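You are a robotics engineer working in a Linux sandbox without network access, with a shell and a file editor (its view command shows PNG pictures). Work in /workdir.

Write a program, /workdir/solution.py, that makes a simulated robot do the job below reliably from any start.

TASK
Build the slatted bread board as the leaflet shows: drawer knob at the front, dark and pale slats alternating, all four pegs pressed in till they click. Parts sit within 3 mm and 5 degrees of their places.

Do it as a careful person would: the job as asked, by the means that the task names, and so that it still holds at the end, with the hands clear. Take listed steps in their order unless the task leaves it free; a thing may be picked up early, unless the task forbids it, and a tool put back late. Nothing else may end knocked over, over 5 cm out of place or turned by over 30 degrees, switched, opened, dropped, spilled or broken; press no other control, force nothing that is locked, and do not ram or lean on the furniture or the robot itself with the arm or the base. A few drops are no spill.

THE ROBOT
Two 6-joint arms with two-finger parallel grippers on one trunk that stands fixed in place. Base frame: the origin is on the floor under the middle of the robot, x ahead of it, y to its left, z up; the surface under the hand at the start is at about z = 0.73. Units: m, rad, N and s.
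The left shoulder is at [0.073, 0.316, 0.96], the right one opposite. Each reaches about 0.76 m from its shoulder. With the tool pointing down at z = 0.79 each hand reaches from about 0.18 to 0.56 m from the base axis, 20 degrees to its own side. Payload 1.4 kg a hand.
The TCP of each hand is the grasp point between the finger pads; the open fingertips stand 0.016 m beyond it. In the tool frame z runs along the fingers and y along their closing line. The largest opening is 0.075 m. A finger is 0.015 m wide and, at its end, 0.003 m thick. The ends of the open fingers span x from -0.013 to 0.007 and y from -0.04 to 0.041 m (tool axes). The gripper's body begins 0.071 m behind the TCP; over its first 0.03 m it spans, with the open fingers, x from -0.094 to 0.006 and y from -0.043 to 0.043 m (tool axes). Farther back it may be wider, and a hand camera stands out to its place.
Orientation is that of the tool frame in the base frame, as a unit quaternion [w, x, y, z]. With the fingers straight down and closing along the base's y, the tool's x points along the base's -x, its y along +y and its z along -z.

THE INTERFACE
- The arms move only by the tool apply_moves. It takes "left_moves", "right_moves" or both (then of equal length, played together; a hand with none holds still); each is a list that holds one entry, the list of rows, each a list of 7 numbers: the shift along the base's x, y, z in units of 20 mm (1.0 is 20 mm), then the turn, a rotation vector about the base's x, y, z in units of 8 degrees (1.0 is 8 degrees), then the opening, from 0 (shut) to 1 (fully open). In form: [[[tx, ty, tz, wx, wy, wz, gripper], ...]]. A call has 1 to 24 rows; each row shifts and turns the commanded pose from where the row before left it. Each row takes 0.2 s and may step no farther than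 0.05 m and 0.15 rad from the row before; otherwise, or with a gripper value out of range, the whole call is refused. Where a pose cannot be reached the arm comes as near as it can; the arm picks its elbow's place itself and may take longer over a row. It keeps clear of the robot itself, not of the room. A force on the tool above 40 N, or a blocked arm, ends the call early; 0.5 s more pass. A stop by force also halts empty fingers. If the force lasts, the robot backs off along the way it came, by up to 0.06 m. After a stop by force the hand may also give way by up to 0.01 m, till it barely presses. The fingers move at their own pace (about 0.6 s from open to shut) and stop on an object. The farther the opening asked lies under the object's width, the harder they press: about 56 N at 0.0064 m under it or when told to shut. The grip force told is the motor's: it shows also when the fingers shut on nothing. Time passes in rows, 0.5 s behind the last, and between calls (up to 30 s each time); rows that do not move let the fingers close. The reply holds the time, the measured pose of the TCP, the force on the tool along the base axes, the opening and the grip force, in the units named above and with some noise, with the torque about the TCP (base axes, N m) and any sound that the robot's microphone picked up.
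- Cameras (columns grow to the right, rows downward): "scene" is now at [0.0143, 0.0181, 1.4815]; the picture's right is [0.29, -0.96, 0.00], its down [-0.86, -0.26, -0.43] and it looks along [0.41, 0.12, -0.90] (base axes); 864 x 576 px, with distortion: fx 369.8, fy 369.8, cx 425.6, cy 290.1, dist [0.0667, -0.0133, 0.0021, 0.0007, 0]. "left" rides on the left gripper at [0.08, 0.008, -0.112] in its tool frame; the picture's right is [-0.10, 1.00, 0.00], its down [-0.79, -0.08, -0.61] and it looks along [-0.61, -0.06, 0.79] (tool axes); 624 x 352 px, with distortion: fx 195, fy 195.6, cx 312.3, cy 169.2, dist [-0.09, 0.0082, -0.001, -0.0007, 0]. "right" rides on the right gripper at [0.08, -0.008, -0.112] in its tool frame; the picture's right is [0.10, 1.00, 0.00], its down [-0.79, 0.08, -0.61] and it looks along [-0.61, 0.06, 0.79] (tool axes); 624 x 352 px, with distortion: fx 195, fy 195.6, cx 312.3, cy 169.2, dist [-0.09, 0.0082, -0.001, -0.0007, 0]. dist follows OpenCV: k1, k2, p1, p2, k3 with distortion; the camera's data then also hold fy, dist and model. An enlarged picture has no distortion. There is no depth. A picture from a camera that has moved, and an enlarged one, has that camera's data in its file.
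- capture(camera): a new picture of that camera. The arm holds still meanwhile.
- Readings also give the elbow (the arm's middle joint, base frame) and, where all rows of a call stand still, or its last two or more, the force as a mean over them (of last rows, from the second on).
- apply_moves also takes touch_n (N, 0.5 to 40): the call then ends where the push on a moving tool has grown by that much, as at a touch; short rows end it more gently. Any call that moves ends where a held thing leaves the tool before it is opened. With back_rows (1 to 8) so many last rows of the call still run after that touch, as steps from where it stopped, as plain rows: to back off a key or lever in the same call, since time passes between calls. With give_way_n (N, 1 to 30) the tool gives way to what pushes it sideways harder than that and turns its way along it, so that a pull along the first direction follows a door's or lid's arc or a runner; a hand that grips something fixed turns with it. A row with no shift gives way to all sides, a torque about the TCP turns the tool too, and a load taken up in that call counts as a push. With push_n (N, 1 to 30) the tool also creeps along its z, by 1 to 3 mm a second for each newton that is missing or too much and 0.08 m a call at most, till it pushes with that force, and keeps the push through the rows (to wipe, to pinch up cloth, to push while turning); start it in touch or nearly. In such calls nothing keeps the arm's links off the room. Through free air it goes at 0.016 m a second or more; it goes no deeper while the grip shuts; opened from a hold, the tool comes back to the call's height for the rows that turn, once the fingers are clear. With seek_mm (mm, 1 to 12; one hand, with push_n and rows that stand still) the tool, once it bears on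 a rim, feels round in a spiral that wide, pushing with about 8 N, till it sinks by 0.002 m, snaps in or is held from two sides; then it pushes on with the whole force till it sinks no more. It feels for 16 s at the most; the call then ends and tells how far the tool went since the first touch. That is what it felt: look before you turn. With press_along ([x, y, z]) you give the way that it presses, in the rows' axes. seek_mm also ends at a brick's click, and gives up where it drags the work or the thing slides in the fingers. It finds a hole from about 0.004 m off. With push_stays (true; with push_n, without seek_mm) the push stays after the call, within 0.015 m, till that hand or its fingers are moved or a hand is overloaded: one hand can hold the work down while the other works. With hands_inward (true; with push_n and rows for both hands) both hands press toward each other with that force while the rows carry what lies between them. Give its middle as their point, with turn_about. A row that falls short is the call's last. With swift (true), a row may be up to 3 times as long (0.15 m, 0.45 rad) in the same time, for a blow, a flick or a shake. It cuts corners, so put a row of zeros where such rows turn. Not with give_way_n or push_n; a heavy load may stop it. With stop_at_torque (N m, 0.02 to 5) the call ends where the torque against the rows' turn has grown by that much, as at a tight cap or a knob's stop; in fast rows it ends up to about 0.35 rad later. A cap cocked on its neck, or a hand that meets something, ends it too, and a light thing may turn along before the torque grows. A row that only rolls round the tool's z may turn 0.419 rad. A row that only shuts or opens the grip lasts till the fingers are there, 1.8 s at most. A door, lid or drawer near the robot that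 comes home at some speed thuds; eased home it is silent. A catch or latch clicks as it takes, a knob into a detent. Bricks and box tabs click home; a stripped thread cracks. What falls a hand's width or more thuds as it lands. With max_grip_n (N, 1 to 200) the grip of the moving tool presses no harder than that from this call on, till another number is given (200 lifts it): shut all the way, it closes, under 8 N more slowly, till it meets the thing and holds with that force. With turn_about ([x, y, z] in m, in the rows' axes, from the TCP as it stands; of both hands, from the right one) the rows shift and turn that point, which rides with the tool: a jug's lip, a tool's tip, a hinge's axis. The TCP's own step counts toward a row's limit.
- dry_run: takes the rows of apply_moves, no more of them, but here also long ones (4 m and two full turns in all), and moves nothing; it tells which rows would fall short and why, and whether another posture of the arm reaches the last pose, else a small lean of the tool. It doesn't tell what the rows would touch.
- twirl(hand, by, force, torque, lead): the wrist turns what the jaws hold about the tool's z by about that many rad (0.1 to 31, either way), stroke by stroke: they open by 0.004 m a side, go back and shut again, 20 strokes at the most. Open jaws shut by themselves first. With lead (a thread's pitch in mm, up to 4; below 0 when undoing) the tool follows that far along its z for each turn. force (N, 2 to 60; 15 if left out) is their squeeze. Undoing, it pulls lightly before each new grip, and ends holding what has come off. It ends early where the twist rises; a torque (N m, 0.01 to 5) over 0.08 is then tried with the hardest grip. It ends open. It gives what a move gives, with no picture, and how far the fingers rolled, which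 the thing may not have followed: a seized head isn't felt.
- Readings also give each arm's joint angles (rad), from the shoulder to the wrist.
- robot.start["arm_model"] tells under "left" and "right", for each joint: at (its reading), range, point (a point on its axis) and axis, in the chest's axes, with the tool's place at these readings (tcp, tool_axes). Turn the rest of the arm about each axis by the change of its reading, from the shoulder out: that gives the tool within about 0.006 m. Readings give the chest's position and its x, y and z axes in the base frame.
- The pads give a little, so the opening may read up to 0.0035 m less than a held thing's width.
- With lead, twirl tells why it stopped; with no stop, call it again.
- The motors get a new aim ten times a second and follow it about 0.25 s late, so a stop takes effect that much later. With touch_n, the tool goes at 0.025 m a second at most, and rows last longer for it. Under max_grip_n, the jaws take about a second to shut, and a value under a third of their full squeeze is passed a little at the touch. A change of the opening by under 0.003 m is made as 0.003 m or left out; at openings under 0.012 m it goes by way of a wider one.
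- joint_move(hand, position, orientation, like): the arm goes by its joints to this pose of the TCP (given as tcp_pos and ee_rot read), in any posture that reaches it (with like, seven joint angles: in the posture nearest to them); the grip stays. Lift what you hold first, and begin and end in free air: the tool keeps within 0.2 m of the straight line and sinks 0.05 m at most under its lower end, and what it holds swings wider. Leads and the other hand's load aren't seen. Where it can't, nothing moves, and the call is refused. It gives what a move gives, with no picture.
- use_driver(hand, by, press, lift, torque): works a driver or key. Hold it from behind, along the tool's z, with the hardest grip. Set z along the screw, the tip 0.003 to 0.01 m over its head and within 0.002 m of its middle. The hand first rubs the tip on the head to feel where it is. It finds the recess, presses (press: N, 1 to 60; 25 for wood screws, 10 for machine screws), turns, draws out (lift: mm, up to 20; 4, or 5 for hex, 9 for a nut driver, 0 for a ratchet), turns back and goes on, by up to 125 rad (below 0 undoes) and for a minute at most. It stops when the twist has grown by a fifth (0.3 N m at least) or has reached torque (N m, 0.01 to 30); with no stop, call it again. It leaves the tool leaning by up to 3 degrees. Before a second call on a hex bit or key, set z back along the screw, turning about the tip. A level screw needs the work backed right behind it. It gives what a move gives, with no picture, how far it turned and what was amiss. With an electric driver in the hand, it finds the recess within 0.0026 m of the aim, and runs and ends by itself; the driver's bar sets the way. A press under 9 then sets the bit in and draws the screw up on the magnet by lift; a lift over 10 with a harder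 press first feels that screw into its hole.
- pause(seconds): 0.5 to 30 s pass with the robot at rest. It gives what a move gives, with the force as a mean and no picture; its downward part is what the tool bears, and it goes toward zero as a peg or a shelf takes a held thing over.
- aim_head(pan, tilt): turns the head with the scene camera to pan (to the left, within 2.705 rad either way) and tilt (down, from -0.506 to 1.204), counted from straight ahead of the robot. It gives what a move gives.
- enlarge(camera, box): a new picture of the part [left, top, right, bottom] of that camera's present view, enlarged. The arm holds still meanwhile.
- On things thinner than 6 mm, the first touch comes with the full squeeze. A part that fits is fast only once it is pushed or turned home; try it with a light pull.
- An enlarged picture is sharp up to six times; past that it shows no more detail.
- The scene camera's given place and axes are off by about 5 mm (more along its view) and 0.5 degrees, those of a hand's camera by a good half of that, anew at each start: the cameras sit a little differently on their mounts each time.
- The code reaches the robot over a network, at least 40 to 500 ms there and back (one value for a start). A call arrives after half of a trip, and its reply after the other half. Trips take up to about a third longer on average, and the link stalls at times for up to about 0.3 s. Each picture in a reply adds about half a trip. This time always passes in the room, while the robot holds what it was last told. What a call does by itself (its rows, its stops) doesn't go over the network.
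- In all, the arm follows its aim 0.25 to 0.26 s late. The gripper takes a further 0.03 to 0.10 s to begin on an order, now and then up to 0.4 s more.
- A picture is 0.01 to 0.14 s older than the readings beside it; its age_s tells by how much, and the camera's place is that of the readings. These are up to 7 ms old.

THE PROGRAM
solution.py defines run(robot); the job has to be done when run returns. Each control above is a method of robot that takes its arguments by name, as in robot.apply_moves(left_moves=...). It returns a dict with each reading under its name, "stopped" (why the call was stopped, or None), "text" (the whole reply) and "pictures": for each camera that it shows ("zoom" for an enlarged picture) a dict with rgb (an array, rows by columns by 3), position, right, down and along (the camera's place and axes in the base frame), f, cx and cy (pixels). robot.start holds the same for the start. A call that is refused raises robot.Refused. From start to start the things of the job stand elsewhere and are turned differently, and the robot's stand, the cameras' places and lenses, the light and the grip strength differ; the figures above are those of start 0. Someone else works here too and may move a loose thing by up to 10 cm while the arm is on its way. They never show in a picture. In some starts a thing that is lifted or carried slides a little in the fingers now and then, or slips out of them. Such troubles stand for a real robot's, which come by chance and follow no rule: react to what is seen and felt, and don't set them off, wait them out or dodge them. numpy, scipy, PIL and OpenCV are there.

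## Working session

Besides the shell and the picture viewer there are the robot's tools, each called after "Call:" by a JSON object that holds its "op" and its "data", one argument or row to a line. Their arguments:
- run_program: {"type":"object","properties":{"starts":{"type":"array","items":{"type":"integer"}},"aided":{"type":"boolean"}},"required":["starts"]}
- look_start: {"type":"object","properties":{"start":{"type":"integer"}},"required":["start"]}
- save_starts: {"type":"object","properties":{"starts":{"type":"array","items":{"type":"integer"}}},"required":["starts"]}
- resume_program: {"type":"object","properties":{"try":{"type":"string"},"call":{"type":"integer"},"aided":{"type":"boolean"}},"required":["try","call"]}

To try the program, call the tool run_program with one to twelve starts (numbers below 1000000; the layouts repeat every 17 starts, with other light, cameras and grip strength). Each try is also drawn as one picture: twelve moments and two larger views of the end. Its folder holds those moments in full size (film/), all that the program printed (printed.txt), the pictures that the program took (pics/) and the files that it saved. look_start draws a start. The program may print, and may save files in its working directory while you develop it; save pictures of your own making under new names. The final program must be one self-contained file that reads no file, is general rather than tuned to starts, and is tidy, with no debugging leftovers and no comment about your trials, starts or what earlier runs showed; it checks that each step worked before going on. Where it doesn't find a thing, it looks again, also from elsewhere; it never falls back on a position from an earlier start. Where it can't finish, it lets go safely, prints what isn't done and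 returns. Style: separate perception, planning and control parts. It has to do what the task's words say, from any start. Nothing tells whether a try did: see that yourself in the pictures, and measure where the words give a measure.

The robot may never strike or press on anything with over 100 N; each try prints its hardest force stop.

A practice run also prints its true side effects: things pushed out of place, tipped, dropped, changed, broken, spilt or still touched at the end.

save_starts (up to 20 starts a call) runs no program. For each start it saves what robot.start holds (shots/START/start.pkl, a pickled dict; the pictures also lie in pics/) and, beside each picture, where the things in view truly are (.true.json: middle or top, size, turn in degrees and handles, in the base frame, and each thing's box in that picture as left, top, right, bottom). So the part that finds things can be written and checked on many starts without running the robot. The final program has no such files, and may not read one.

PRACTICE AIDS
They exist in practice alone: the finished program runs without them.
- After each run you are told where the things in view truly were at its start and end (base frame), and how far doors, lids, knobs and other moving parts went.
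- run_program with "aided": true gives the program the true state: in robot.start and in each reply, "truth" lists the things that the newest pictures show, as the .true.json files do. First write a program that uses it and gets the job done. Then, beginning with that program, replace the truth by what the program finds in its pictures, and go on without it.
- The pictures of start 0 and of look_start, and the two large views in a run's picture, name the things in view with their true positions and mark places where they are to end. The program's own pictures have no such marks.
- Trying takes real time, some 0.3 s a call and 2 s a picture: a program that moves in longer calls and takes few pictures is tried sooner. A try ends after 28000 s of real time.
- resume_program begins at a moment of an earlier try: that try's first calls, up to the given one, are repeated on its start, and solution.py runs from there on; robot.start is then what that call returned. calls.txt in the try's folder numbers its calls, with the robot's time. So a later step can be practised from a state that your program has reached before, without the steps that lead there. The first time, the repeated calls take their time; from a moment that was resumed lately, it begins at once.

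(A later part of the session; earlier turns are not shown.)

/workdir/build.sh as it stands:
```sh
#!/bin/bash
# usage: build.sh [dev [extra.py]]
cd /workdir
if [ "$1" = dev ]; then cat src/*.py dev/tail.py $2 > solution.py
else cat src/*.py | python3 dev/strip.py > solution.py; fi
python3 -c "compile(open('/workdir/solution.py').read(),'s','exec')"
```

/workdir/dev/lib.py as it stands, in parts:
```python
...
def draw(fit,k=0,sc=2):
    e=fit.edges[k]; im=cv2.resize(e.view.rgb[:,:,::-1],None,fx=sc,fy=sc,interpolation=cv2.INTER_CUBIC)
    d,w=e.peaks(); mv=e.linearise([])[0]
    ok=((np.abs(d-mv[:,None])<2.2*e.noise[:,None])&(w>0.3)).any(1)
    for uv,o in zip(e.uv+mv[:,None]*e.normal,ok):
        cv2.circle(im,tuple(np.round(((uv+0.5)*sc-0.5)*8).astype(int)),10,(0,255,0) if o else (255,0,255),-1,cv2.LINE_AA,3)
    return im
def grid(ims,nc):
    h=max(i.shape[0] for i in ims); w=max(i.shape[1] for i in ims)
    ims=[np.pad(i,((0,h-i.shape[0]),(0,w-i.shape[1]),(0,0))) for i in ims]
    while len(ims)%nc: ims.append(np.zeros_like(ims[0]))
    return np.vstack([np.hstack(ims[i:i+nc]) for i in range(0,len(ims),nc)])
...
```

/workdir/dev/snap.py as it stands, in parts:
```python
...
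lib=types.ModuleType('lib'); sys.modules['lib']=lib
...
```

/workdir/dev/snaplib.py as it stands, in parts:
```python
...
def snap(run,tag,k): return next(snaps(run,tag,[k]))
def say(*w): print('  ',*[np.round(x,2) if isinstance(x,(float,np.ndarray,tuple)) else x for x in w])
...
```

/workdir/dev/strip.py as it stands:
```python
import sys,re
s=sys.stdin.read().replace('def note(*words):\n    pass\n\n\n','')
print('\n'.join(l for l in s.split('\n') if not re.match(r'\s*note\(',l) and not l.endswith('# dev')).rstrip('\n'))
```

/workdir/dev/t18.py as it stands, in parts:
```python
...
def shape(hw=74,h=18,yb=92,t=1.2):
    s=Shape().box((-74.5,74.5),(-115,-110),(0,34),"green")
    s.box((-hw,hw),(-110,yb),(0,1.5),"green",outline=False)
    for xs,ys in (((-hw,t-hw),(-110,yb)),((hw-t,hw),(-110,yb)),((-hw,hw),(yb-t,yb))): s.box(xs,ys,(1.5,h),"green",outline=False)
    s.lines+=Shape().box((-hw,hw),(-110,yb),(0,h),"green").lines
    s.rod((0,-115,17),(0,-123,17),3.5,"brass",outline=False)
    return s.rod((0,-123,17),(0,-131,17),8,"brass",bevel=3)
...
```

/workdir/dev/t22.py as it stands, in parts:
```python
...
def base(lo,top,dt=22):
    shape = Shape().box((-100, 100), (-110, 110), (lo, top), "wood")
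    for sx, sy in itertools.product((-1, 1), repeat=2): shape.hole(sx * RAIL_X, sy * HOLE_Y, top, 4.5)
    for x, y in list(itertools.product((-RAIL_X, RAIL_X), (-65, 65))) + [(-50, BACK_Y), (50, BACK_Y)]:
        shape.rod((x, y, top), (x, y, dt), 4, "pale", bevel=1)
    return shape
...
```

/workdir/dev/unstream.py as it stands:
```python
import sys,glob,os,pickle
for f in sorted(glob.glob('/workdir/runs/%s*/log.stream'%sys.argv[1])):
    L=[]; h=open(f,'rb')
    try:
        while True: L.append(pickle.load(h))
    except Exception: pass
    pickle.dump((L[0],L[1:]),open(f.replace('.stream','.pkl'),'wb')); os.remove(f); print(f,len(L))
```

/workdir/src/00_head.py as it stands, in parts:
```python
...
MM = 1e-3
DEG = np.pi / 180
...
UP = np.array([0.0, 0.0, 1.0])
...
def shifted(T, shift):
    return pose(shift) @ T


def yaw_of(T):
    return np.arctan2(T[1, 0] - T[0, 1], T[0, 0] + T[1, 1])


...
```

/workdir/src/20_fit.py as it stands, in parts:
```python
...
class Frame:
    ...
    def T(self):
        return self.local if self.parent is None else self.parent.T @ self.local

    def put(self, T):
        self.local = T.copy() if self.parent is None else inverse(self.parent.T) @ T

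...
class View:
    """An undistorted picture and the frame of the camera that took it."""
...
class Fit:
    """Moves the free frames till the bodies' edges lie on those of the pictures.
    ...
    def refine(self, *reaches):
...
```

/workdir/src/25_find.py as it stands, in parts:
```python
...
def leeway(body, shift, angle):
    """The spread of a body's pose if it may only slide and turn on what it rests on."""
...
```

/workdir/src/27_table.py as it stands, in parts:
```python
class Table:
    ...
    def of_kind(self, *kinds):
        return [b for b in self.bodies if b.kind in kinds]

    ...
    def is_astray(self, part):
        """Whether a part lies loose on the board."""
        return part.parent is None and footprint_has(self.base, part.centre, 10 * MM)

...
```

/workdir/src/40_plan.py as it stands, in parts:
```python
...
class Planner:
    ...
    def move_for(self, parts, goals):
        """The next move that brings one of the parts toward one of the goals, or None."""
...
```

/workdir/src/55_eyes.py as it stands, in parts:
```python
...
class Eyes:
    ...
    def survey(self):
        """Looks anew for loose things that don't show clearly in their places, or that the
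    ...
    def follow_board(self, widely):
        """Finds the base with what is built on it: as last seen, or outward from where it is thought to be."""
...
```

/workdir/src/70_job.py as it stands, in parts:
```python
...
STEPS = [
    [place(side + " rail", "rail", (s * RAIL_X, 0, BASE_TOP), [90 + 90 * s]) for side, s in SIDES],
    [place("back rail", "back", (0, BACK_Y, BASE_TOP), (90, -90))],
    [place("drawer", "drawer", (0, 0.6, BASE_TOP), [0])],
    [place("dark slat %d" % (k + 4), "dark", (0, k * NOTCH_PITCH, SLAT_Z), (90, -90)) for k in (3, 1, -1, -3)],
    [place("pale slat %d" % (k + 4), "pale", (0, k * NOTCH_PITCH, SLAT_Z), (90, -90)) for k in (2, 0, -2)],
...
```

```bash
cd /workdir; cat dev/tail.py; echo "LIMIT = 150" > dev/x150.py; ./build.sh dev dev/x150.py; cd dev; python3 - <<'EOF'
import cv2,numpy as np,glob
ims=[]
for s in (176,177,178,179,180,182,183,184,185):
    f=sorted(glob.glob(f'/workdir/runs/022_start{s}/pics/*_zoom.png'))
    im=cv2.imread(f[-1]); print(s,f[-1],im.shape)
    im=cv2.resize(im,(560,int(560*im.shape[0]/im.shape[1])),interpolation=cv2.INTER_AREA)
    cv2.putText(im,str(s),(5,22),0,0.8,(0,255,255),2); ims.append(im)
h=max(i.shape[0] for i in ims); ims=[np.pad(i,((0,h-i.shape[0]),(0,0),(0,0))) for i in ims]
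cv2.imwrite('/workdir/tmp/ends022.png',np.vstack([np.hstack(ims[i:i+3]) for i in (0,3,6)]))
EOF
```

```text
# ======================= development only =======================
import pickle, resource, time, traceback
np.set_printoptions(precision=1, suppress=True, linewidth=200)
LIMIT = 4500; _T0 = time.time(); _LOG = []; _STREAM = open("log.stream", "wb"); _NOTES = open("notes.txt", "w"); _CLOCK = [0.0]


def note(*words):
    text = " ".join("%.2f" % w if isinstance(w, float) else str(np.array(w).ravel()) if isinstance(w, (np.ndarray, list, tuple)) else str(w) for w in words)
    _NOTES.write("%d %.0f %s\n" % (len(_LOG), _CLOCK[0], text)); _NOTES.flush()


class Recorder:
    def __init__(self, robot):
        self.robot, self.start, self.Refused = robot, robot.start, robot.Refused

    def __getattr__(self, name):
        def call(**kw):
            if time.time() - _T0 > LIMIT: raise RuntimeError('dev time limit')
            reply = getattr(self.robot, name)(**kw)
            _LOG.append(0); pickle.dump((name, kw, reply), _STREAM); _STREAM.flush(); _CLOCK[0] = reply.get("time_s", _CLOCK[0])
            if reply.get("stopped"): note("STOP", reply["stopped"][:90])
            if reply.get("heard"): note("SOUND", reply["heard"])
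            if "out of reach" in reply["text"]: note("REACH")
            return reply
        return call


def run(robot):
    pickle.dump(robot.start, _STREAM); rec = Recorder(robot); t0 = time.time(); job = None
    try:
        job = Job(rec)
        DEV(job)
    except Exception:
        note(traceback.format_exc()); print(traceback.format_exc()[-200:])
    finally:
        print("done", len(job.done), "clicked", len(job.clicked), "real %.0f" % (time.time() - t0), "MB", resource.getrusage(resource.RUSAGE_SELF).ru_maxrss // 1024)


def DEV(job):
    if not job.work(): job.give_up()

PATIENCE = 4
176 /workdir/runs/022_start176/pics/706_zoom.png (576, 864, 3)
177 /workdir/runs/022_start177/pics/688_zoom.png (576, 864, 3)
178 /workdir/runs/022_start178/pics/687_zoom.png (576, 864, 3)
179 /workdir/runs/022_start179/pics/676_zoom.png (576, 864, 3)
180 /workdir/runs/022_start180/pics/716_zoom.png (576, 864, 3)
182 /workdir/runs/022_start182/pics/719_zoom.png (576, 864, 3)
183 /workdir/runs/022_start183/pics/673_zoom.png (576, 864, 3)
184 /workdir/runs/022_start184/pics/685_zoom.png (576, 864, 3)
185 /workdir/runs/022_start185/pics/743_zoom.png (576, 864, 3)
```

View /workdir/tmp/ends022.png

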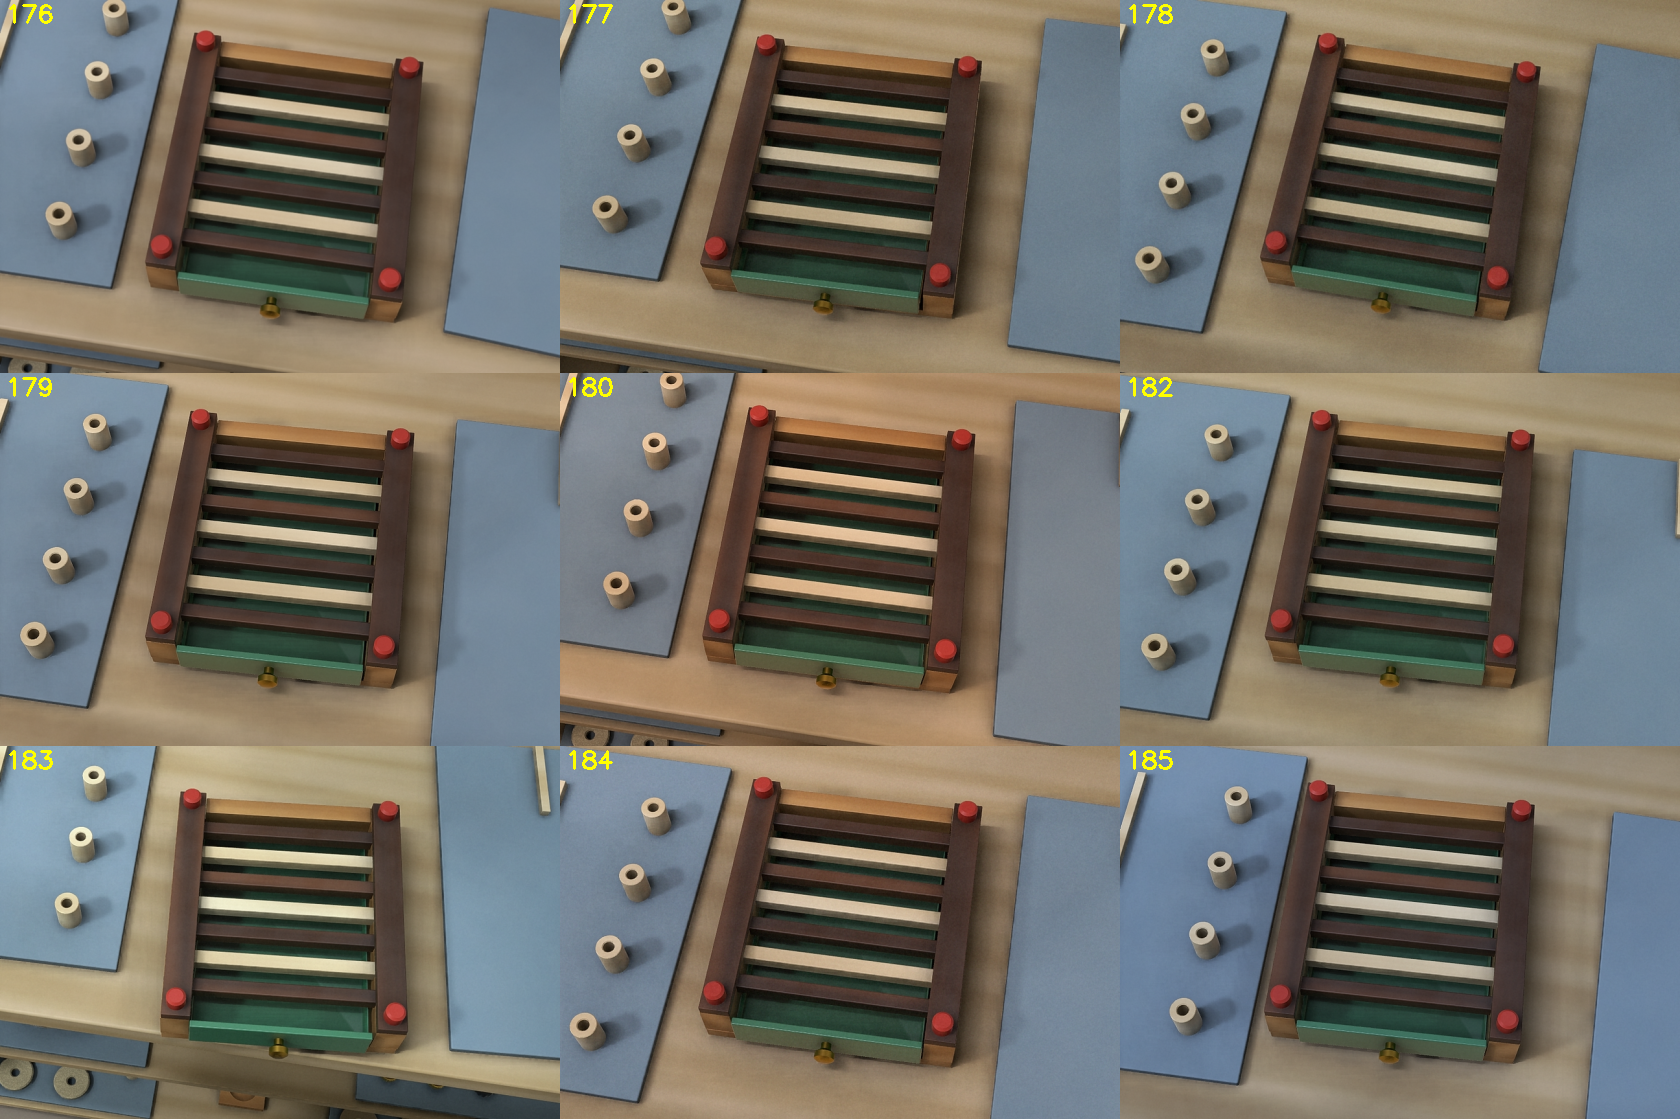

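Call:
{"op": "run_program", "data": {
  "starts": [181],
  "aided": true
}}

```text
start 181: the program ran to its end; ended at 73 s after 33 calls; force stops 0; side effects: none; picture: runs/023_start181/film.png
truly, at the start (base frame, m): bread board base middle [0.453, -0.024, 0.741], turned -93.0 degrees; notched rail middle [0.323, -0.205, 0.755], turned -90.0 degrees; notched rail middle [0.323, -0.271, 0.755], turned -90.0 degrees; back rail middle [0.548, 0.32, 0.755], turned -90.0 degrees; crumb drawer middle [0.317, -0.397, 0.755], turned 92.0 degrees; dark slat middle [0.258, 0.32, 0.752], turned -90.0 degrees; pale slat middle [0.422, 0.32, 0.752], turned -90.0 degrees; dark slat middle [0.299, 0.32, 0.752], turned -90.0 degrees; pale slat middle [0.34, 0.32, 0.752], turned -90.0 degrees; dark slat middle [0.381, 0.32, 0.752], turned -90.0 degrees; pale slat middle [0.504, 0.32, 0.752], turned -90.0 degrees; dark slat middle [0.463, 0.32, 0.752], turned -90.0 degrees; keeper strip middle [0.47, -0.332, 0.75], turned 0.0 degrees; keeper strip middle [0.52, -0.332, 0.75], turned 0.0 degrees; locking peg middle [0.28, 0.16, 0.769], turned -90.0 degrees; locking peg middle [0.35, 0.16, 0.769], turned -90.0 degrees
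truly, at the end (base frame, m): bread board base middle [0.453, -0.024, 0.741], turned -93.0 degrees; notched rail middle [0.427, -0.053, 0.761], turned -149.0 degrees; notched rail middle [0.323, -0.271, 0.755], turned -90.0 degrees; back rail middle [0.548, 0.32, 0.755], turned -90.0 degrees; crumb drawer middle [0.317, -0.397, 0.755], turned 92.0 degrees; dark slat middle [0.258, 0.32, 0.752], turned -90.0 degrees; pale slat middle [0.422, 0.32, 0.752], turned -90.0 degrees; dark slat middle [0.299, 0.32, 0.752], turned -90.0 degrees; pale slat middle [0.34, 0.32, 0.752], turned -90.0 degrees; dark slat middle [0.381, 0.32, 0.752], turned -90.0 degrees; pale slat middle [0.504, 0.32, 0.752], turned -90.0 degrees; dark slat middle [0.463, 0.32, 0.752], turned -90.0 degrees; keeper strip middle [0.47, -0.332, 0.75], turned 0.0 degrees; keeper strip middle [0.52, -0.332, 0.75], turned 0.0 degrees; locking peg middle [0.28, 0.16, 0.769], turned -90.0 degrees; locking peg middle [0.35, 0.16, 0.769], turned -90.0 degrees
tion.py", line 2954, in call
    if time.time() - _T0 > LIMIT: raise RuntimeError('dev time limit')
                                  ^^^^^^^^^^^^^^^^^^^^^^^^^^^^^^^^^^^^
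RuntimeError: dev time limit

done 0 clicked 0 real 152 MB 202
```

```bash
cd /workdir; ./build.sh; cd dev; python3 unstream.py 023; cat ../runs/023_start181/notes.txt | grep -v " try " | cut -c1-200 | head -30; cat ../runs/022_start181/pics/063_zoom.json; sed -n 1,175p ../src/55_eyes.py; (timeout 200 python3 snap.py 023_start181 > tmp_a.txt 2>&1 &)
```

```text
/workdir/runs/023_start181/log.stream 34
11 9 MOVE right rail right 5.21 0 True w 24.00 p 0.00
14 34 fingers right 0.85 [-1.2 -0.  -4.8]
19 43 seen rail 0.86 0.85 [-0.  -0.1  0.   0.  -0.  -0.1]
21 46 seen rail 0.91 0.91 [-0.  -0.1  0.  -0.  -0.  -0. ]
23 50 shut 23.70 [ 0.5 -0.  -0.1 -0.1  0.1 -0.1]
25 52 held 0.92 [97] [-0.1 -0.3 -0.1  0.3 -0.  -0.1]
27 58 held 0.85 [98] [-0.1  0.1 -0.1 -0.1  0.  -0. ]
31 65 MOVE left rail left 0.99 0 False w 24.00 p 10.00
33 73 Traceback (most recent call last):
  File "solution.py", line 2968, in run
    DEV(job)
    ~~~^^^^^
  File "solution.py", line 2976, in DEV
    if not job.work(): job.give_up()
           ~~~~~~~~^^
  File "solution.py", line 2902, in work
    self.build()
    ~~~~~~~~~~^^
  File "solution.py", line 2885, in build
    self.fill(spots if number == 0 else spots[:1])
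    ~~~~~~~~~^^^^^^^^^^^^^^^^^^^^^^^^^^^^^^^^^^^^^
  File "solution.py", line 2831, in fill
    skills.take(move)
    ~~~~~~~~~~~^^^^^^
  File "solution.py", line 2327, in take
    self.grip(move)
    ~~~~~~~~~^^^^^^
  File "solution.py", line 2299, in grip
    self.engage(hand)
    ~~~~~~~~~~~^^^^^^
{"position": [0.0181, 0.0096, 1.483], "right": [0.1486, -0.9889, 0.0], "down": [-0.881, -0.1323, -0.4543], "along": [0.4492, 0.0675, -0.8909], "f": 809.5, "cx": -120.7, "cy": 190.5, "age_s": 0.04}# ---------------------------------------------------------------------------
# Perception: taking pictures and keeping the table's model in step with them
# ---------------------------------------------------------------------------

WIDE_VIEW, TIP_VIEW = (60, 0, 564, 283), (222, 100, 402, 201)
FINE = (3 * MM, 1.9 * MM)
CLEARLY = 0.82  # share of a body's edges
PADS = pose((0, 0, 10 * MM))
SLID = spread((1, 0.6, 6), (2, 6, 3))


class Eyes:
    def __init__(self, robot, hands, table):
        self.robot, self.hands, self.table = robot, hands, table
        self.scene, self.lens, self.board_seen = None, None, None
        self.tiles, self.doubted = [], []

    def aim_head(self, pan, tilt):
        self.robot.aim_head(pan=pan, tilt=tilt)
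        self.lens = self.robot.capture(camera="scene")["pictures"]["scene"]
        self.scene = Frame(camera_pose(self.lens))

    def scene_view(self, low, high):
        """An enlarged picture of a part of the table."""
        corners = [(x, y, z) for x, y in itertools.product(*zip(low, high)) for z in (TABLE_Z, 0.79)]
        uv = View(self.lens, self.scene).project(np.array(corners))[0]
        size = np.array(self.lens["rgb"].shape[1::-1])
        box = np.r_[np.maximum(uv.min(0) - 4, 0), np.minimum(uv.max(0) + 4, size)]
        picture = self.robot.enlarge(camera="scene", box=box.tolist())["pictures"]["zoom"]
        return View(picture, self.scene)

    def scene_tiles(self):
        low, high = self.table.area
        ys = np.linspace(low[1], high[1], 5)
        return [self.scene_view((low[0], a), (high[0], b)) for a, b in zip(ys, ys[1:])]

    def first_survey(self):
        """Finds the mats, the base between them and the parts, and trues up the scene camera on them."""
        table = self.table
        table.bodies.clear()
        finder = Finder(PlanView([self.scene_view(*table.area)], *table.area), table.bodies)
        if len(finder.find("mat", 2, 0.3)) < 2:
            return False
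        table.bound()
        self.tiles = self.scene_tiles()
        finder.plan = PlanView(self.tiles, *table.area)
        if not finder.find("base", 1, 0.45):
            return False
        base, = table.of_kind("base")
        if np.prod([mat.centre[1] - base.centre[1] for mat in table.of_kind("mat")]) > 0:
            return False
        table.base = base
        self.adjust(5 * MM, *FINE)
        finder.plan = PlanView(self.tiles, *table.area)
        finder.find_kit()
        self.adjust(*FINE)
        self.board_seen = base.T
        table.add_racks()
        finder.racks = table.racks
        for body in filter(finder.unsound, table.of_kind(*RACKED)):
            table.bodies.remove(body)
            finder.find_near(body)
        return True

    def adjust(self, *reaches):
        free = {b: leeway(b, 4, 1.5) for b in self.table.bodies}
        Fit(self.tiles, self.table.bodies, {self.scene: spread(5, 0.5), **free}).refine(*reaches)

    def survey(self):
        """Looks anew for loose things that don't show clearly in their places, or that the
        hands keep missing, and for all that is lost."""
        table, shares = self.table, {}
        finder = Finder(PlanView(self.tiles, *table.area), table.bodies, table.racks)
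        before = list(table.bodies)  # dev
        for body in table.loose("holder", *GRIPS):
            fit = Fit(self.tiles, table.bodies, {body: leeway(body, 2, 1)}, [body])
            share, count = fit.refine(4 * MM, *FINE).support()
            if body.misses and finder.replace(body, max(share + 0.08, CLEARLY)):
                continue
            if (share < 0.62 and count > 3) or body.misses > 1 or finder.unsound(body):
                note("gone", body.kind, fit.support(), body.misses, body.centre / MM)
                fit.undo()
                if body.kind != "holder":
                    table.bodies.remove(body)
                    shares[body] = share
        finder.decoys = [body for body in shares if body.misses > 1]
        table.lost += [body for body in shares if body not in finder.decoys]
        for kind in dict.fromkeys(body.kind for body in table.lost):
            finder.find(kind, finder.lacks(kind), CLEARLY)
        for body in table.lost:
            if finder.lacks(body.kind) and not finder.find_near(body, 0.7):
                if shares.get(body, 0) > 0.5 and not body.misses:
                    finder.restore(body)
        finder.find_kit()
        for kind in filter(finder.lacks, BARS):
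            finder.find_by_outline(kind)
        for body, share in shares.items():
            if share > 0.4 and body.misses < 4 and finder.lacks(body.kind):
                finder.restore(body)
        table.lost = [body for body in table.lost if finder.lacks(body.kind) and body not in table.bodies]
        for b in table.bodies:  # dev
            if b not in before:  # dev
                note("found", b.kind, b.centre / MM, yaw_of(b.T) / DEG, b.T[2, :3] / DEG)

    def search(self, hand):
        """Looks for the missing parts in a picture from a hand's camera."""
        table, view, known = self.table, self.look(hand), list(self.table.bodies)
        Finder(PlanView([view], *table.area), table.bodies, table.racks).find_kit()
        table.bodies[:] = [body for body in table.bodies if body in known or view.shows(body.probes).all()]

    def view_table(self, whole):
        """New pictures of the board, or of all the table."""
        corners = self.table.base.corners[:, :2]
        self.tiles = (self.scene_tiles() if whole else
                      [self.scene_view(corners.min(0) - 0.03, corners.max(0) + 0.02)])
        return self.follow_board(whole)

    def stray_of(self, part):
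        """How far a part of the board is seen to lie from where it is thought to."""
        fit = Fit(self.tiles, self.table.bodies, {part: leeway(part, 3, 1)}, [part])
        share = fit.search(9 * MM, 600).refine(4 * MM, *FINE).support()[0]
        note("check", part.kind, share, fit.strayed()[[0, 1, 5]] / spread(1, 1)[[0, 1, 5]])
        return share

    def support_for(self, part):
        """How well the pictures bear out that a part of the board lies just where it is thought to."""
        fit = Fit(self.tiles, self.table.bodies, {part: leeway(part, 0.3, 0.1)}, [part])
        share = fit.refine(*FINE).support()[0]
        fit.undo()
        return share

    def find_perched(self, slat, seat):
        """A slat that isn't down in its notches may lie on their rims, with either end or with both."""
        options = [(0.7, slat.local)]
        for a, b in np.array([(1, 0), (0, 1), (1, 1)]) * NOTCH_DEPTH * MM:
            slat.local = seat @ pose(UP * (a + b) / 2) @ turn(x=(a - b) / np.ptp(slat.shape.corners[:, 1]))
            fit = Fit(self.tiles, self.table.bodies, {slat: leeway(slat, 1.5, 0.5)}, [slat])
            share = fit.search(6 * MM, 400).refine(4 * MM, *FINE).support()[0]
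            note("perched?", share, fit.strayed() / spread(1, 1))
            options.append((share - 0.03 * np.linalg.norm(fit.strayed() / spread(1, 0.6)), slat.local))
        slat.local = max(options, key=lambda option: option[0])[1]

    def follow_board(self, widely):
        """Finds the base with what is built on it: as last seen, or outward from where it is thought to be."""
        base, board, bodies = self.table.base, self.table.board(), self.table.bodies
        unsettled = "keeper" if any(b.kind == "dark" for b in board) else "drawer"
        loose = [b for b in board if b.kind == unsettled]
        firm = [b for b in board if b not in loose]
        was = base.T
        base.put(self.board_seen)
        best = unmoved = self.try_board(loose)
        options = [t for t in itertools.product(range(-6, 7), range(-6, 7), range(-6, 7, 3))
                  if np.linalg.norm(t) <= (6 if widely else 1)]
        for x, y, swing in sorted(options, key=np.linalg.norm):
            base.put(was @ flat_pose(20 * MM * x, 20 * MM * y, 0, 4 * DEG * swing))
            Fit(self.tiles, bodies, {base: leeway(base, 7, 4)}, firm).search(22 * MM, 1500).refine(5 * MM)
            Fit(self.tiles, bodies, {base: leeway(base, 3, 1)}, firm).search(8 * MM, 600)
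            best = max(best, self.try_board(loose), key=lambda pair: pair[0])
            if best[0] > 0.62:
                break
        base.put(was if best[0] <= 0.45 else unmoved[1] if unmoved[0] > best[0] - 0.05 else best[1])
        note("board", best[0], offset(was, base.T) / spread(1, 1), offset(self.board_seen, base.T)[[0, 1, 5]] / spread(1, 1)[[0, 1, 5]])
        self.board_seen = base.T
        return best[0] > 0.45

    def try_board(self, loose):
        """How well the pictures bear out the board about where it is put, and where just it is then."""
        base, bodies = self.table.base, self.table.bodies
        searches = [Fit(self.tiles, bodies, {b: leeway(b, 2, 0.6)}, [b]).search(8 * MM, 400) for b in loose]
        free = {b: leeway(b, 1.5, 0.5) for b in [base] + loose}
        fit = Fit(self.tiles, bodies, free, self.table.board())
        share, found = fit.refine(*FINE).support()[0], base.T
        for each in [fit] + searches:
            each.undo()
        note("try", share)
```

```bash
cd /workdir; cat src/25_find.py src/27_table.py
```

```text
# ---------------------------------------------------------------------------
# Perception: finding the parts in the scene camera's pictures
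# ---------------------------------------------------------------------------

def hues(rgb):
    """Log brightness, red against blue, and green against both."""
    log = np.log(np.asarray(rgb, np.float32) + 8)
    r, g, b = log[..., 0], log[..., 1], log[..., 2]
    return np.stack([(r + g + b) / 3, r - b, g - (r + b) / 2], -1)


def ramp(x, low, high):
    return np.clip((x - low) / (high - low), 0, 1)


def likeness(colour, hue):
    """How like a material each pixel is; hue is taken relative to the mats' hue."""
    light, red, green = np.moveaxis(hue, -1, 0)
    plain = ramp(np.abs(green - 0.03), 0.17, 0.09)
    return {
        "mat": lambda: ramp(red, 0.25, 0.12) * ramp(light, -0.9, -0.55) * plain,
        "wood": lambda: ramp(red, 0.7, 0.88) * ramp(light, -0.9, -0.3) * plain,
        "pale": lambda: ramp(np.abs(red - 0.42), 0.22, 0.1) * ramp(light, 0.05, 0.45) * plain,
        "dark": lambda: (ramp(red, 0.28, 0.42) * ramp(light, -0.05, -0.25)
                         * ramp(np.abs(green + 0.1), 0.15, 0.07)),
        "green": lambda: ramp(green, 0.12, 0.2),
        "red": lambda: ramp(green, -0.2, -0.3) * ramp(red, 0.7, 0.95),
    }[colour]()


class PlanView:
    """Pictures of one camera, laid flat onto level planes over the table."""

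    CELL = 2 * MM

    def __init__(self, views, low, high):
        self.views, self.low = views, np.array(low, float)
        self.eye = views[0].frame.T[:3, 3]
        xs, ys = (np.arange(a, b, self.CELL) for a, b in zip(low, high))
        self.xy = np.stack(np.meshgrid(xs, ys, indexing="ij"), -1)
        hue = self.hue(TABLE_Z)
        lit = hue[hue[..., 0] > 4.3]
        self.mat_hue = np.median(lit[lit[:, 1] < np.percentile(lit[:, 1], 3) + 0.1], axis=0)

    def hue(self, z):
        points = np.dstack([self.xy, np.full(self.xy.shape[:2], z)])
        rgb = np.zeros(points.shape, np.float32)
        for view in self.views:
            rgb = np.where(view.shows(points, 0)[..., None], view.sample(view.project(points)[0]), rgb)
        return hues(rgb)

    def outline(self, z, corners):
        """The cells round what some points cover of the plane at z."""
        rays = corners - self.eye
        flat = self.eye[:2] + rays[:, :2] * (z - self.eye[2]) / np.minimum(rays[:, 2:], -0.05)
        return cv2.convexHull(np.rint((flat - self.low) / self.CELL).astype(np.int32)[:, ::-1].copy())

    def uncovered(self, z, known):
        """Where on the plane at z none of the known bodies shows."""
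        mask = np.zeros(self.xy.shape[:2], np.uint8)
        for body in known:
            for corners in body.shape.pieces:
                cv2.fillConvexPoly(mask, self.outline(z, carry(body.T, corners)), 1)
        return cv2.dilate(mask, np.ones((3, 3))) == 0

    def map(self, colour, z, known):
        """Likeness to a colour on the plane at z, without what the known bodies explain."""
        return (likeness(colour, self.hue(z) - self.mat_hue) * self.uncovered(z, known)).astype(np.float32)

    def clutter(self, z, known):
        """Patches between edges that the known bodies don't explain; wood on wood shows by these alone."""
        grounds = [body for body in known if body.kind in ("mat", "base")]
        within = np.zeros(self.xy.shape[:2], np.uint8)
        cv2.fillConvexPoly(within, self.outline(z, np.vstack([body.corners for body in grounds])), 1)
        within = cv2.dilate(within, np.ones((21, 21)))
        for body in grounds:
            pieces = [body.shape.pieces[0][1::2], *body.shape.pieces]
            cv2.polylines(within, [self.outline(z, carry(body.T, piece)) for piece in pieces], True, 0, 5)
        steepness = np.linalg.norm(np.gradient(self.hue(z), axis=(0, 1)), axis=(0, 3))
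        edges = ramp(steepness, 0.05, 0.11) * within * self.uncovered(z, [b for b in known if b not in grounds])
        return cv2.morphologyEx(edges.astype(np.float32), cv2.MORPH_CLOSE,
                                cv2.getStructuringElement(cv2.MORPH_ELLIPSE, (9, 9)))

    def matches(self, picture, inside, size, yaws, count):
        """The best places (x, y, yaw) of a figure; inside(x, y, margin) draws it in mm."""
        steps = np.arange(-size, size + 1, self.CELL / MM)
        x, y = np.meshgrid(steps, steps, indexing="ij")
        best, best_yaw = np.full(picture.shape, -1.0), np.zeros(picture.shape)
        for yaw in yaws:
            u, v = x * np.cos(yaw) + y * np.sin(yaw), y * np.cos(yaw) - x * np.sin(yaw)
            core, rim = inside(u, v, 0), inside(u, v, 9) & ~inside(u, v, 2)
            kernel = (core / core.sum() - 0.8 * rim / rim.sum()).astype(np.float32)
            score = cv2.filter2D(picture, -1, kernel, borderType=cv2.BORDER_CONSTANT)
            best_yaw[score > best] = yaw
            best = np.maximum(best, score)
        found = []
        for _ in range(count):
            cell = np.unravel_index(best.argmax(), best.shape)
            if best[cell] < 0.15:
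                break
            middle, yaw = self.xy[cell], best_yaw[cell]
            found.append((*middle, yaw))
            dx, dy = np.moveaxis((self.xy - middle) / MM, -1, 0)
            best[inside(dx * np.cos(yaw) + dy * np.sin(yaw),
                        dy * np.cos(yaw) - dx * np.sin(yaw), 3)] = -1
        return found


def rectangle(half_x, half_y, middle_y=0):
    return lambda x, y, m: (np.abs(x) <= half_x + m) & (np.abs(y - middle_y) <= half_y + m)


def disc(radius):
    return lambda x, y, m: np.hypot(x, y) <= radius + m


def peg_figure(x, y, margin):
    """A lying peg, seen about its middle, with the head toward +y."""
    return rectangle(4, 31)(x, y, margin) | rectangle(8, 6, 25)(x, y, margin)


def lying_peg(x, y, z, yaw):
    """The pose of a peg that lies on its head's rim and its tip, given its middle."""
    return (flat_pose(x, y, z + 6.3 * MM, yaw) @ turn(x=-85.3 * DEG)
            @ pose((0, 0, -PEG_LENGTH / 2 * MM)))


Figure = namedtuple("Figure", "colour inside middle height yaws quarters")
ANY_YAW = range(0, 180, 3)
FIGURES = {
    "mat": Figure("mat", rectangle(165, 160), 0, MAT_HEIGHT, range(-30, 31, 3), (0,)),
    "base": Figure("wood", rectangle(100, 110), 0, BASE_TOP, ANY_YAW, (0, 1, 2, 3)),
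    "drawer": Figure("green", rectangle(74, 103), -11, 16, ANY_YAW, (0, 2)),
    "rail": Figure("wood", rectangle(12, 110), 0, 28, ANY_YAW, (0, 2)),
    "back": Figure("wood", rectangle(8, 75), 0, 26, ANY_YAW, (0,)),
    "keeper": Figure("dark", rectangle(12, 110), 0, 7, ANY_YAW, (0,)),
    "dark": Figure("dark", rectangle(6, 94), 0, 9, ANY_YAW, (0,)),
    "pale": Figure("pale", rectangle(6, 94), 0, 12, ANY_YAW, (0,)),
    "full holder": Figure("red", disc(9), 0, 54, (0,), (0,)),
    "holder": Figure("pale", disc(10), 0, 28, (0,), (0,)),
    "peg": Figure("red", peg_figure, 0, 6, range(0, 360, 10), (0, 2)),
}
KIT = {"base": 1, "drawer": 1, "rail": 2, "back": 1, "keeper": 2, "dark": 4, "pale": 3, "peg": 4}
SLATS = ("dark", "pale")
BARS = ("rail", "back", "keeper", *SLATS)
TIPPED = {"rail": (0, 90, -90), "back": (0, 90)}
RACKED, RACK_Z = ("keeper", *SLATS), TABLE_Z + 16 * MM


def plane_of(kind):
    """The height at which a thing's figure shows if it lies as it is laid out."""
    return TABLE_Z + (FIGURES[kind].height + (0 if kind in ("mat", "base") else MAT_HEIGHT)) * MM


def on_rack(body):
    return body.kind in RACKED and abs(body.T[2, 3] - RACK_Z) < 2 * MM


def leeway(body, shift, angle):
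    """The spread of a body's pose if it may only slide and turn on what it rests on."""
    if body.kind == "peg" and abs(body.T[2, 2]) < 0.5:
        return spread((shift, 0.2, shift), (0.3, 3 * angle, 0.01))
    if body.kind in ROUND:
        angle = 0.01
    upward = np.abs(body.T[2, :3]) > 0.7
    return spread(np.where(upward, 0.05, shift), np.where(upward, angle, 0.02))


def footprint_has(body, xy, margin=0.0):
    low, high = body.shape.bounds
    local = (np.asarray(xy)[..., :2] - body.T[:2, 3]) @ body.T[:2, :2]
    return ((local > low[:2] - margin) & (local < high[:2] + margin)).all(-1)


def ground_z(bodies, xy):
    """The height of the table, mat or base at a place."""
    tops = [b.corners[:8, 2].max() for b in bodies
            if b.kind in ("mat", "base") and footprint_has(b, xy)]
    return max(tops + [TABLE_Z])


def heights(bodies, xy):
    """The height of the highest thing at each of some places."""
    above = np.r_[xy.mean(0), TABLE_Z + 50]
    rays = np.c_[xy, np.full(len(xy), TABLE_Z)] - above
    return above[2] + cast(above, rays, bodies)[0] * rays[:, 2]


def resting(bodies, kind, x, y, yaw, roll=0.0):
    """The pose in which a part, rolled about its length, comes to lie on what is there."""
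    corners = carry(turn(y=roll), SHAPES[kind].corners)
    low, high = corners.min(0), corners.max(0)
    across, along = np.meshgrid(np.linspace(-0.45, 0.45, 3) * (high - low)[0],
                                np.linspace(-0.49, 0.49, 61) * (high - low)[1])
    xy = np.c_[across.ravel(), along.ravel()] @ rotation(UP * yaw)[:2, :2].T + (x, y)
    under = heights(bodies, xy).reshape(along.shape).max(1)
    slopes = np.linspace(-0.4, 0.4, 161)
    levels = (under - slopes[:, None] * along[:, 0]).max(1)
    k = np.argmin(levels + 1e-3 * np.abs(slopes))
    return (flat_pose(x, y, levels[k], yaw) @ turn(x=np.arctan(slopes[k]))
            @ pose((-(low[0] + high[0]) / 2, -(low[1] + high[1]) / 2, -low[2])) @ turn(y=roll))


class Finder:
    """Proposes poses from colour and keeps those that the edges bear out."""

    def __init__(self, plan, bodies, racks=()):
        self.plan, self.bodies, self.racks = plan, bodies, list(racks)
        self.decoys = []  # finds that the hands have shown to be false

    def find(self, kind, count, least=0.55):
        """Adds up to count more bodies of a kind; gives the new ones."""
        if count <= 0:
            return []
        figure = FIGURES[kind]
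        explained = [b for b in self.bodies if b.kind not in ("mat", "robot")
                     and (b.chain()[-1].kind != "base" or FIGURES[b.kind].colour == figure.colour)]
        explained += self.decoys + self.racks * (figure.colour == "pale")
        plane, found = plane_of(kind), []
        for x, y, yaw in self.matches(kind, self.plan.map(figure.colour, plane, explained), 2 * count + 3):
            found += self.try_poses(kind, self.guesses(kind, plane, x, y, yaw), least)
            if len(found) == count:
                break
        return found

    def matches(self, kind, picture, count):
        size = int(np.linalg.norm(np.ptp(SHAPES[kind].corners, axis=0)) / MM / 4) * 2 + 14
        return self.plan.matches(picture, FIGURES[kind].inside, size, np.array(FIGURES[kind].yaws) * DEG, count)

    def find_by_outline(self, kind):
        """Looks for a bar that doesn't stand out by its colour."""
        picture = self.plan.clutter(plane_of(kind), self.bodies + self.racks + self.decoys)
        for x, y, yaw in self.matches(kind, picture, 2):
            found = self.find_about(kind, x, y, yaw + np.array(FIGURES[kind].quarters) * np.pi / 2, 0.66)
            if found:
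                return found
        return []

    def find_near(self, lost, least=0.6):
        """Looks round the place where a part was last known to be."""
        if lost.kind == "peg":
            return []
        return self.find_about(lost.kind, *lost.centre[:2], [yaw_of(lost.T)], least, [lost.T])

    def find_about(self, kind, x, y, yaws, least, more=()):
        """Tries a part at a place in all ways that it can lie, then a step to each side."""
        under = self.bodies + self.racks
        for step in (0, 1):
            poses = list(more)
            for yaw, across, along, swing in itertools.product(yaws, *[range(-step, step + 1)] * 3):
                xy = (x, y) + rotation(UP * yaw)[:2, :2] @ (across * 16 * MM, along * 16 * MM)
                poses += [resting(under, kind, *xy, yaw + swing * 8 * DEG, roll * DEG)
                          for roll in TIPPED.get(kind, (0,))]
            found = self.try_poses(kind, poses, least + 0.12 * (1 - step))
            if found:
                return found
        return []

    def try_poses(self, kind, poses, least):
        """Adds a body at the pose that is borne out best, if that is good enough."""
        options = [Body(kind, T) for T in poses]
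        if not options:
            return []
        shares = [self.settle(body) for body in options]
        best = np.argmax([s + 0.1 * on_rack(b) - 0.25 * (s > 0.3 and self.unsound(b))
                          for s, b in zip(shares, options)])
        body, share = options[best], shares[best]
        if 0.3 < share < 0.8 and kind in KIT and kind != "base":
            share = self.try_tilted(body, share)
        if share < least or self.clashes(body, self.decoys) or self.is_shadow(body):
            return []
        self.bodies.append(body)
        return [body]

    def on_base(self, xy):
        return any(b.kind == "base" and footprint_has(b, xy, 10 * MM) for b in self.bodies)

    def guesses(self, kind, plane, x, y, yaw):
        figure, eye = FIGURES[kind], self.plan.eye
        levels = [TABLE_Z if kind in ("mat", "base") else ground_z(self.bodies, (x, y))]
        if kind in RACKED and abs(levels[0] - TABLE_Z - MAT_HEIGHT * MM) < MM:
            levels.append(RACK_Z)
        if kind == "peg":
            levels += [TABLE_Z + z * MM for z in (RAIL_TOP, KEEPER_TOP) if self.on_base((x, y))]
        elif kind in ROUND and self.on_base((x, y)):
            return
        for z, quarter in itertools.product(levels, figure.quarters):
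            xy = eye[:2] + ((x, y) - eye[:2]) * (z + figure.height * MM - eye[2]) / (plane - eye[2])
            heading = yaw + quarter * np.pi / 2
            yield (lying_peg(*xy, z, heading) if kind == "peg"
                   else flat_pose(*xy, z, heading) @ pose((0, -figure.middle * MM, 0)))
        if kind in TIPPED or kind == "drawer" or (kind in RACKED and self.racks):
            rolls = TIPPED.get(kind, (0,)) if self.racks else (0,)
            for quarter, roll in itertools.product(figure.quarters, rolls):
                xy = x, y
                for _ in range(3):
                    T = resting(self.bodies + self.racks, kind, *xy, yaw + quarter * np.pi / 2, roll * DEG)
                    z = T[2, 3] + figure.height * MM
                    xy = eye[:2] + ((x, y) - eye[:2]) * (z - eye[2]) / (plane - eye[2])
                yield T

    def fit(self, body, freedom):
        return Fit(self.plan.views, self.bodies + [body], {body: freedom}, [body])

    def settle(self, body):
        """Fits a body from a rough pose; gives the share of its edges that is borne out."""
        fit = self.fit(body, leeway(body, 5, 2)).search(14 * MM, 600)
        share, count = fit.refine(5 * MM, 3 * MM, 1.9 * MM).support()
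        return share if count > 15 else 0.0

    def unsound(self, body):
        """Whether a part would hover over, or reach into, what is under it."""
        if body.kind not in KIT or body.kind in ("base", "peg") or (on_rack(body) and not self.racks):
            return False
        T, under = body.T, [b for b in self.bodies + self.racks if b is not body]
        poses = (resting(under, body.kind, *body.centre[:2] + aside, np.arctan2(-T[0, 1], T[1, 1]),
                         np.arctan2(-T[2, 0], T[2, 2]))
                 for aside in np.array([(0, 0), (4, 4), (4, -4), (-4, 4), (-4, -4)]) * MM)
        notch = NOTCH_DEPTH * MM * (body.kind in SLATS and self.on_base(body.centre))
        rises = ((body.corners - carry(P, body.shape.corners))[:, 2] for P in poses)
        return all(rise.max() > 4 * MM or rise.min() < -4 * MM - notch for rise in rises)

    def is_shadow(self, body):
        """Off the mats, the table's edge or a gap looks like a dark bar, but has no ends."""
        if FIGURES[body.kind].colour != "dark" or ground_z(self.bodies, body.centre) > TABLE_Z:
            return False
        return self.fit(body, leeway(body, 0.3, 0.1)).refine(3 * MM, 1.9 * MM).quality(body) < 0.45

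    def try_tilted(self, body, share):
        """A part may rest with one end on something."""
        fit = self.fit(body, spread(4, (2.5, 2.5, 0.01) if body.kind == "peg" else (2.5, 1.5, 2)))
        tilted = fit.refine(6 * MM, 4 * MM, 3 * MM, 1.9 * MM).support()[0]
        if tilted < share + (0.25 if self.unsound(body) else 0.12):
            fit.undo()
            return share
        return tilted

    def clashes(self, body, more=()):
        """Whether a body's axis runs inside another one, so that it is a double."""
        low, high = body.shape.bounds
        along = np.eye(3)[np.argmax(high - low)] * (high - low).max()
        axis = carry(body.T, (low + high) / 2 + np.linspace(-0.4, 0.4, 9)[:, None] * along)
        for other in [*self.bodies, *self.racks, *more]:
            if other.kind not in ("mat", "base", "robot", "drawer") or other.kind == body.kind:
                local = carry(inverse(other.T), axis)[:, None]
                blocks = other.shape.blocks if other.kind == "rack" else np.array([other.shape.bounds])
                if ((local > blocks[:, 0]) & (local < blocks[:, 1])).all(2).any(1).sum() > 4:
                    return True
        return False

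    def lacks(self, kind):
        """How many of a kind are still to be found; each peg has a holder."""
        return KIT.get(kind, KIT["peg"]) - sum(b.kind == kind for b in self.bodies)

    def replace(self, body, least):
        """Swaps a doubtful body for one that is borne out well; tells if there is such a one."""
        self.bodies.remove(body)
        found = self.find(body.kind, 1, least)
        self.bodies += [] if found else [body]
        return bool(found)

    def restore(self, body):
        if not self.clashes(body):
            self.bodies.append(body)

    def find_kit(self):
        """Looks for every part that isn't known."""
        for kind in list(KIT)[1:-1]:
            self.find(kind, self.lacks(kind))
        if self.lacks("peg"):
            empty = [b for b in self.bodies if b.kind == "holder" and not self.has_peg(b)]
            self.bodies[:] = [b for b in self.bodies if b not in empty]
            for full in self.find("full holder", self.lacks("peg"), 0.6):
                self.bodies.remove(full)
                self.bodies += [Body("holder", full.T), Body("peg", full.T)]
            for holder in empty:
                if self.lacks("holder"):
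                    self.restore(holder)
            self.find("holder", self.lacks("holder"))
            self.find("peg", self.lacks("peg"))

    def has_peg(self, holder):
        return any(b.kind == "peg" and np.linalg.norm(b.T[:3, 3] - holder.T[:3, 3]) < 5 * MM
                   for b in self.bodies)


class Table:
    """What is known to be on the table."""

    CELL = 4 * MM

    def __init__(self):
        self.bodies, self.racks, self.lost, self.base = [], [], [], None
        self.area = np.array([0.12, -0.75]), np.array([0.8, 0.8])
        self.fence = -0.45, 1.0, 0.7  # to the right, to the left and ahead

    def of_kind(self, *kinds):
        return [b for b in self.bodies if b.kind in kinds]

    def loose(self, *kinds):
        return [b for b in self.of_kind(*kinds) if b.parent is None]

    def nearest(self, kind, point):
        return min(self.of_kind(kind), key=lambda b: np.linalg.norm(b.centre - point))

    def board(self):
        return [b for b in self.bodies if self.base in b.chain()]

    def is_astray(self, part):
        """Whether a part lies loose on the board."""
        return part.parent is None and footprint_has(self.base, part.centre, 10 * MM)

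    def obstacles(self):
        return self.bodies + self.racks

    def bound(self):
        """Keeps the work over the mats and the kit: a wall or the leaflet may stand beyond them."""
        mats = np.vstack([mat.corners for mat in self.of_kind("mat")])[:, :2]
        things = np.vstack([body.corners for body in self.bodies])[:, :2]
        self.area = mats.min(0) - (0.08, 0.1), mats.max(0) + (0.08, 0.1)
        low = np.minimum(mats.min(0) - 0.09, things.min(0) - 0.04)
        high = np.maximum(mats.max(0) + (0.1, 0.15), things.max(0) + 0.04)
        self.fence = min(low[1], -0.42), max(high[1], 0.6), high[0]

    def add_racks(self):
        """Slats and keeper strips lie across two bars each."""
        for kinds in (SLATS, ("keeper",)):
            parts = [b for b in self.of_kind(*kinds) if on_rack(b)]
            if not parts:
                continue
            heading = np.median([(yaw_of(b.T) + np.pi / 2) % np.pi - np.pi / 2 for b in parts])
            across, along = (np.array([b.T[:2, 3] for b in parts]) @ rotation(UP * heading)[:2, :2]).T
            shape = Shape()
            for y in np.median(along) / MM + np.array([-60, 60]):
                shape.box((across.min() / MM - 24, across.max() / MM + 24), (y - 5, y + 5), (-8, 0), "pale")
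            self.racks.append(Body("rack", flat_pose(0, 0, RACK_Z, heading), shape=shape))

    def cells(self, xy):
        low, high = self.area
        return tuple(np.moveaxis(np.rint((np.clip(xy, low, high) - low) / self.CELL).astype(int), -1, 0))

    def floor_plan(self, part):
        """The height of what a part could be put on, and where something else is in the way."""
        size = np.array(self.cells(self.area[1])) + 1
        levels, blocked = np.full(size, TABLE_Z, np.float32), np.ones(size, np.uint8)

        def draw(picture, points, value):
            outline = np.array(self.cells(points[:, :2]), np.int32).T[:, ::-1].copy()
            cv2.fillConvexPoly(picture, cv2.convexHull(outline), float(value))

        mats = np.vstack([mat.corners for mat in self.of_kind("mat")])
        for shift in (-0.02, 0.0):
            draw(blocked, mats + (shift, 0, 0), 0)
        for body in self.obstacles():
            for k, piece in enumerate(body.shape.pieces if body is not part else ()):
                points = carry(body.T, piece)
                if body.kind in ("mat", "base") and k == 0:
                    draw(levels, points, points[:, 2].max())
                elif np.ptp(piece[:, 2]) > 1.2 * MM:
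                    draw(blocked, points, 1)
        return levels, blocked > 0
```

```bash
cd /workdir/dev; cat > t61.py <<'EOF'
from snaplib import *
import lib,json
lib.note=lambda *w: say(*w) if w[0]!='try' else None
s=snap('023_start181','grip',31)
def pic(n):
    d=json.load(open(f'/workdir/runs/022_start181/pics/{n:03d}_zoom.json')); d['rgb']=cv2.imread(f'/workdir/runs/022_start181/pics/{n:03d}_zoom.png')[:,:,::-1].copy(); return d
t=s.table; e=s.eyes
rail=s.args[0].part
say('base',t.base.T[:3,3]/MM,yaw_of(t.base.T)/DEG)
# where the model would leave it: near the left seat, in the air
rail.put(shifted(t.base.T@STEPS[0][1].seats[0],UP*30*MM))
e.board_seen=t.base.T
for group in ((63,64,65,66),(69,70,71,72)):
    e.tiles=[View(pic(n),e.scene) for n in group]
    print(e.follow_board(True)); e.survey()
    for r in t.of_kind('rail'): say('rail',r.centre/MM,yaw_of(r.T)/DEG,r.T[2,:3],t.is_astray(r))
    part=[r for r in t.of_kind('rail') if t.is_astray(r)][0]
    for sp in STEPS[0]:
        m=s.planner.move_for([part],t.base.T@sp.seats); say(sp.name,m and (m.cost,m.hand.side,m.rest is not None))
    v=e.tiles[1]
    ims=[]
    for v in e.tiles[1:3]:
        f=Fit([v],t.bodies,{part:leeway(part,0.3,0.1)},[part]); f.refine(3*MM); ims.append(draw(f,0,1))
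    cv2.imwrite('/workdir/tmp/t61.png',grid(ims,2))
    break
for v in e.tiles: v.image=None
pickle.dump((t,s.hands),open('/workdir/tmp/t61.pkl','wb'))
EOF
for i in $(seq 60); do pgrep -f snap.py >/dev/null || break; sleep 1; done; cat tmp_a.txt; timeout 200 python3 t61.py
```

```text
023_start181 21 33 33
   base [455.14 -27.69 730.03] -93.42
   board 0.85 [ 0.54  0.7   0.01  0.   -0.    0.06] [0.54 0.7  0.06]
True
   gone rail [  0.09 562.  ] 0 [460.79  63.1  791.03]
   found rail [447.18  21.9  756.05] 66.23 [-57.3  -0.    0. ]
   rail [ 325.05 -274.84  755.02] -89.9 [0. 0. 1.] False
   rail [447.18  21.9  756.05] 66.23 [-1. -0.  0.] True
   right rail None
   left rail None
```

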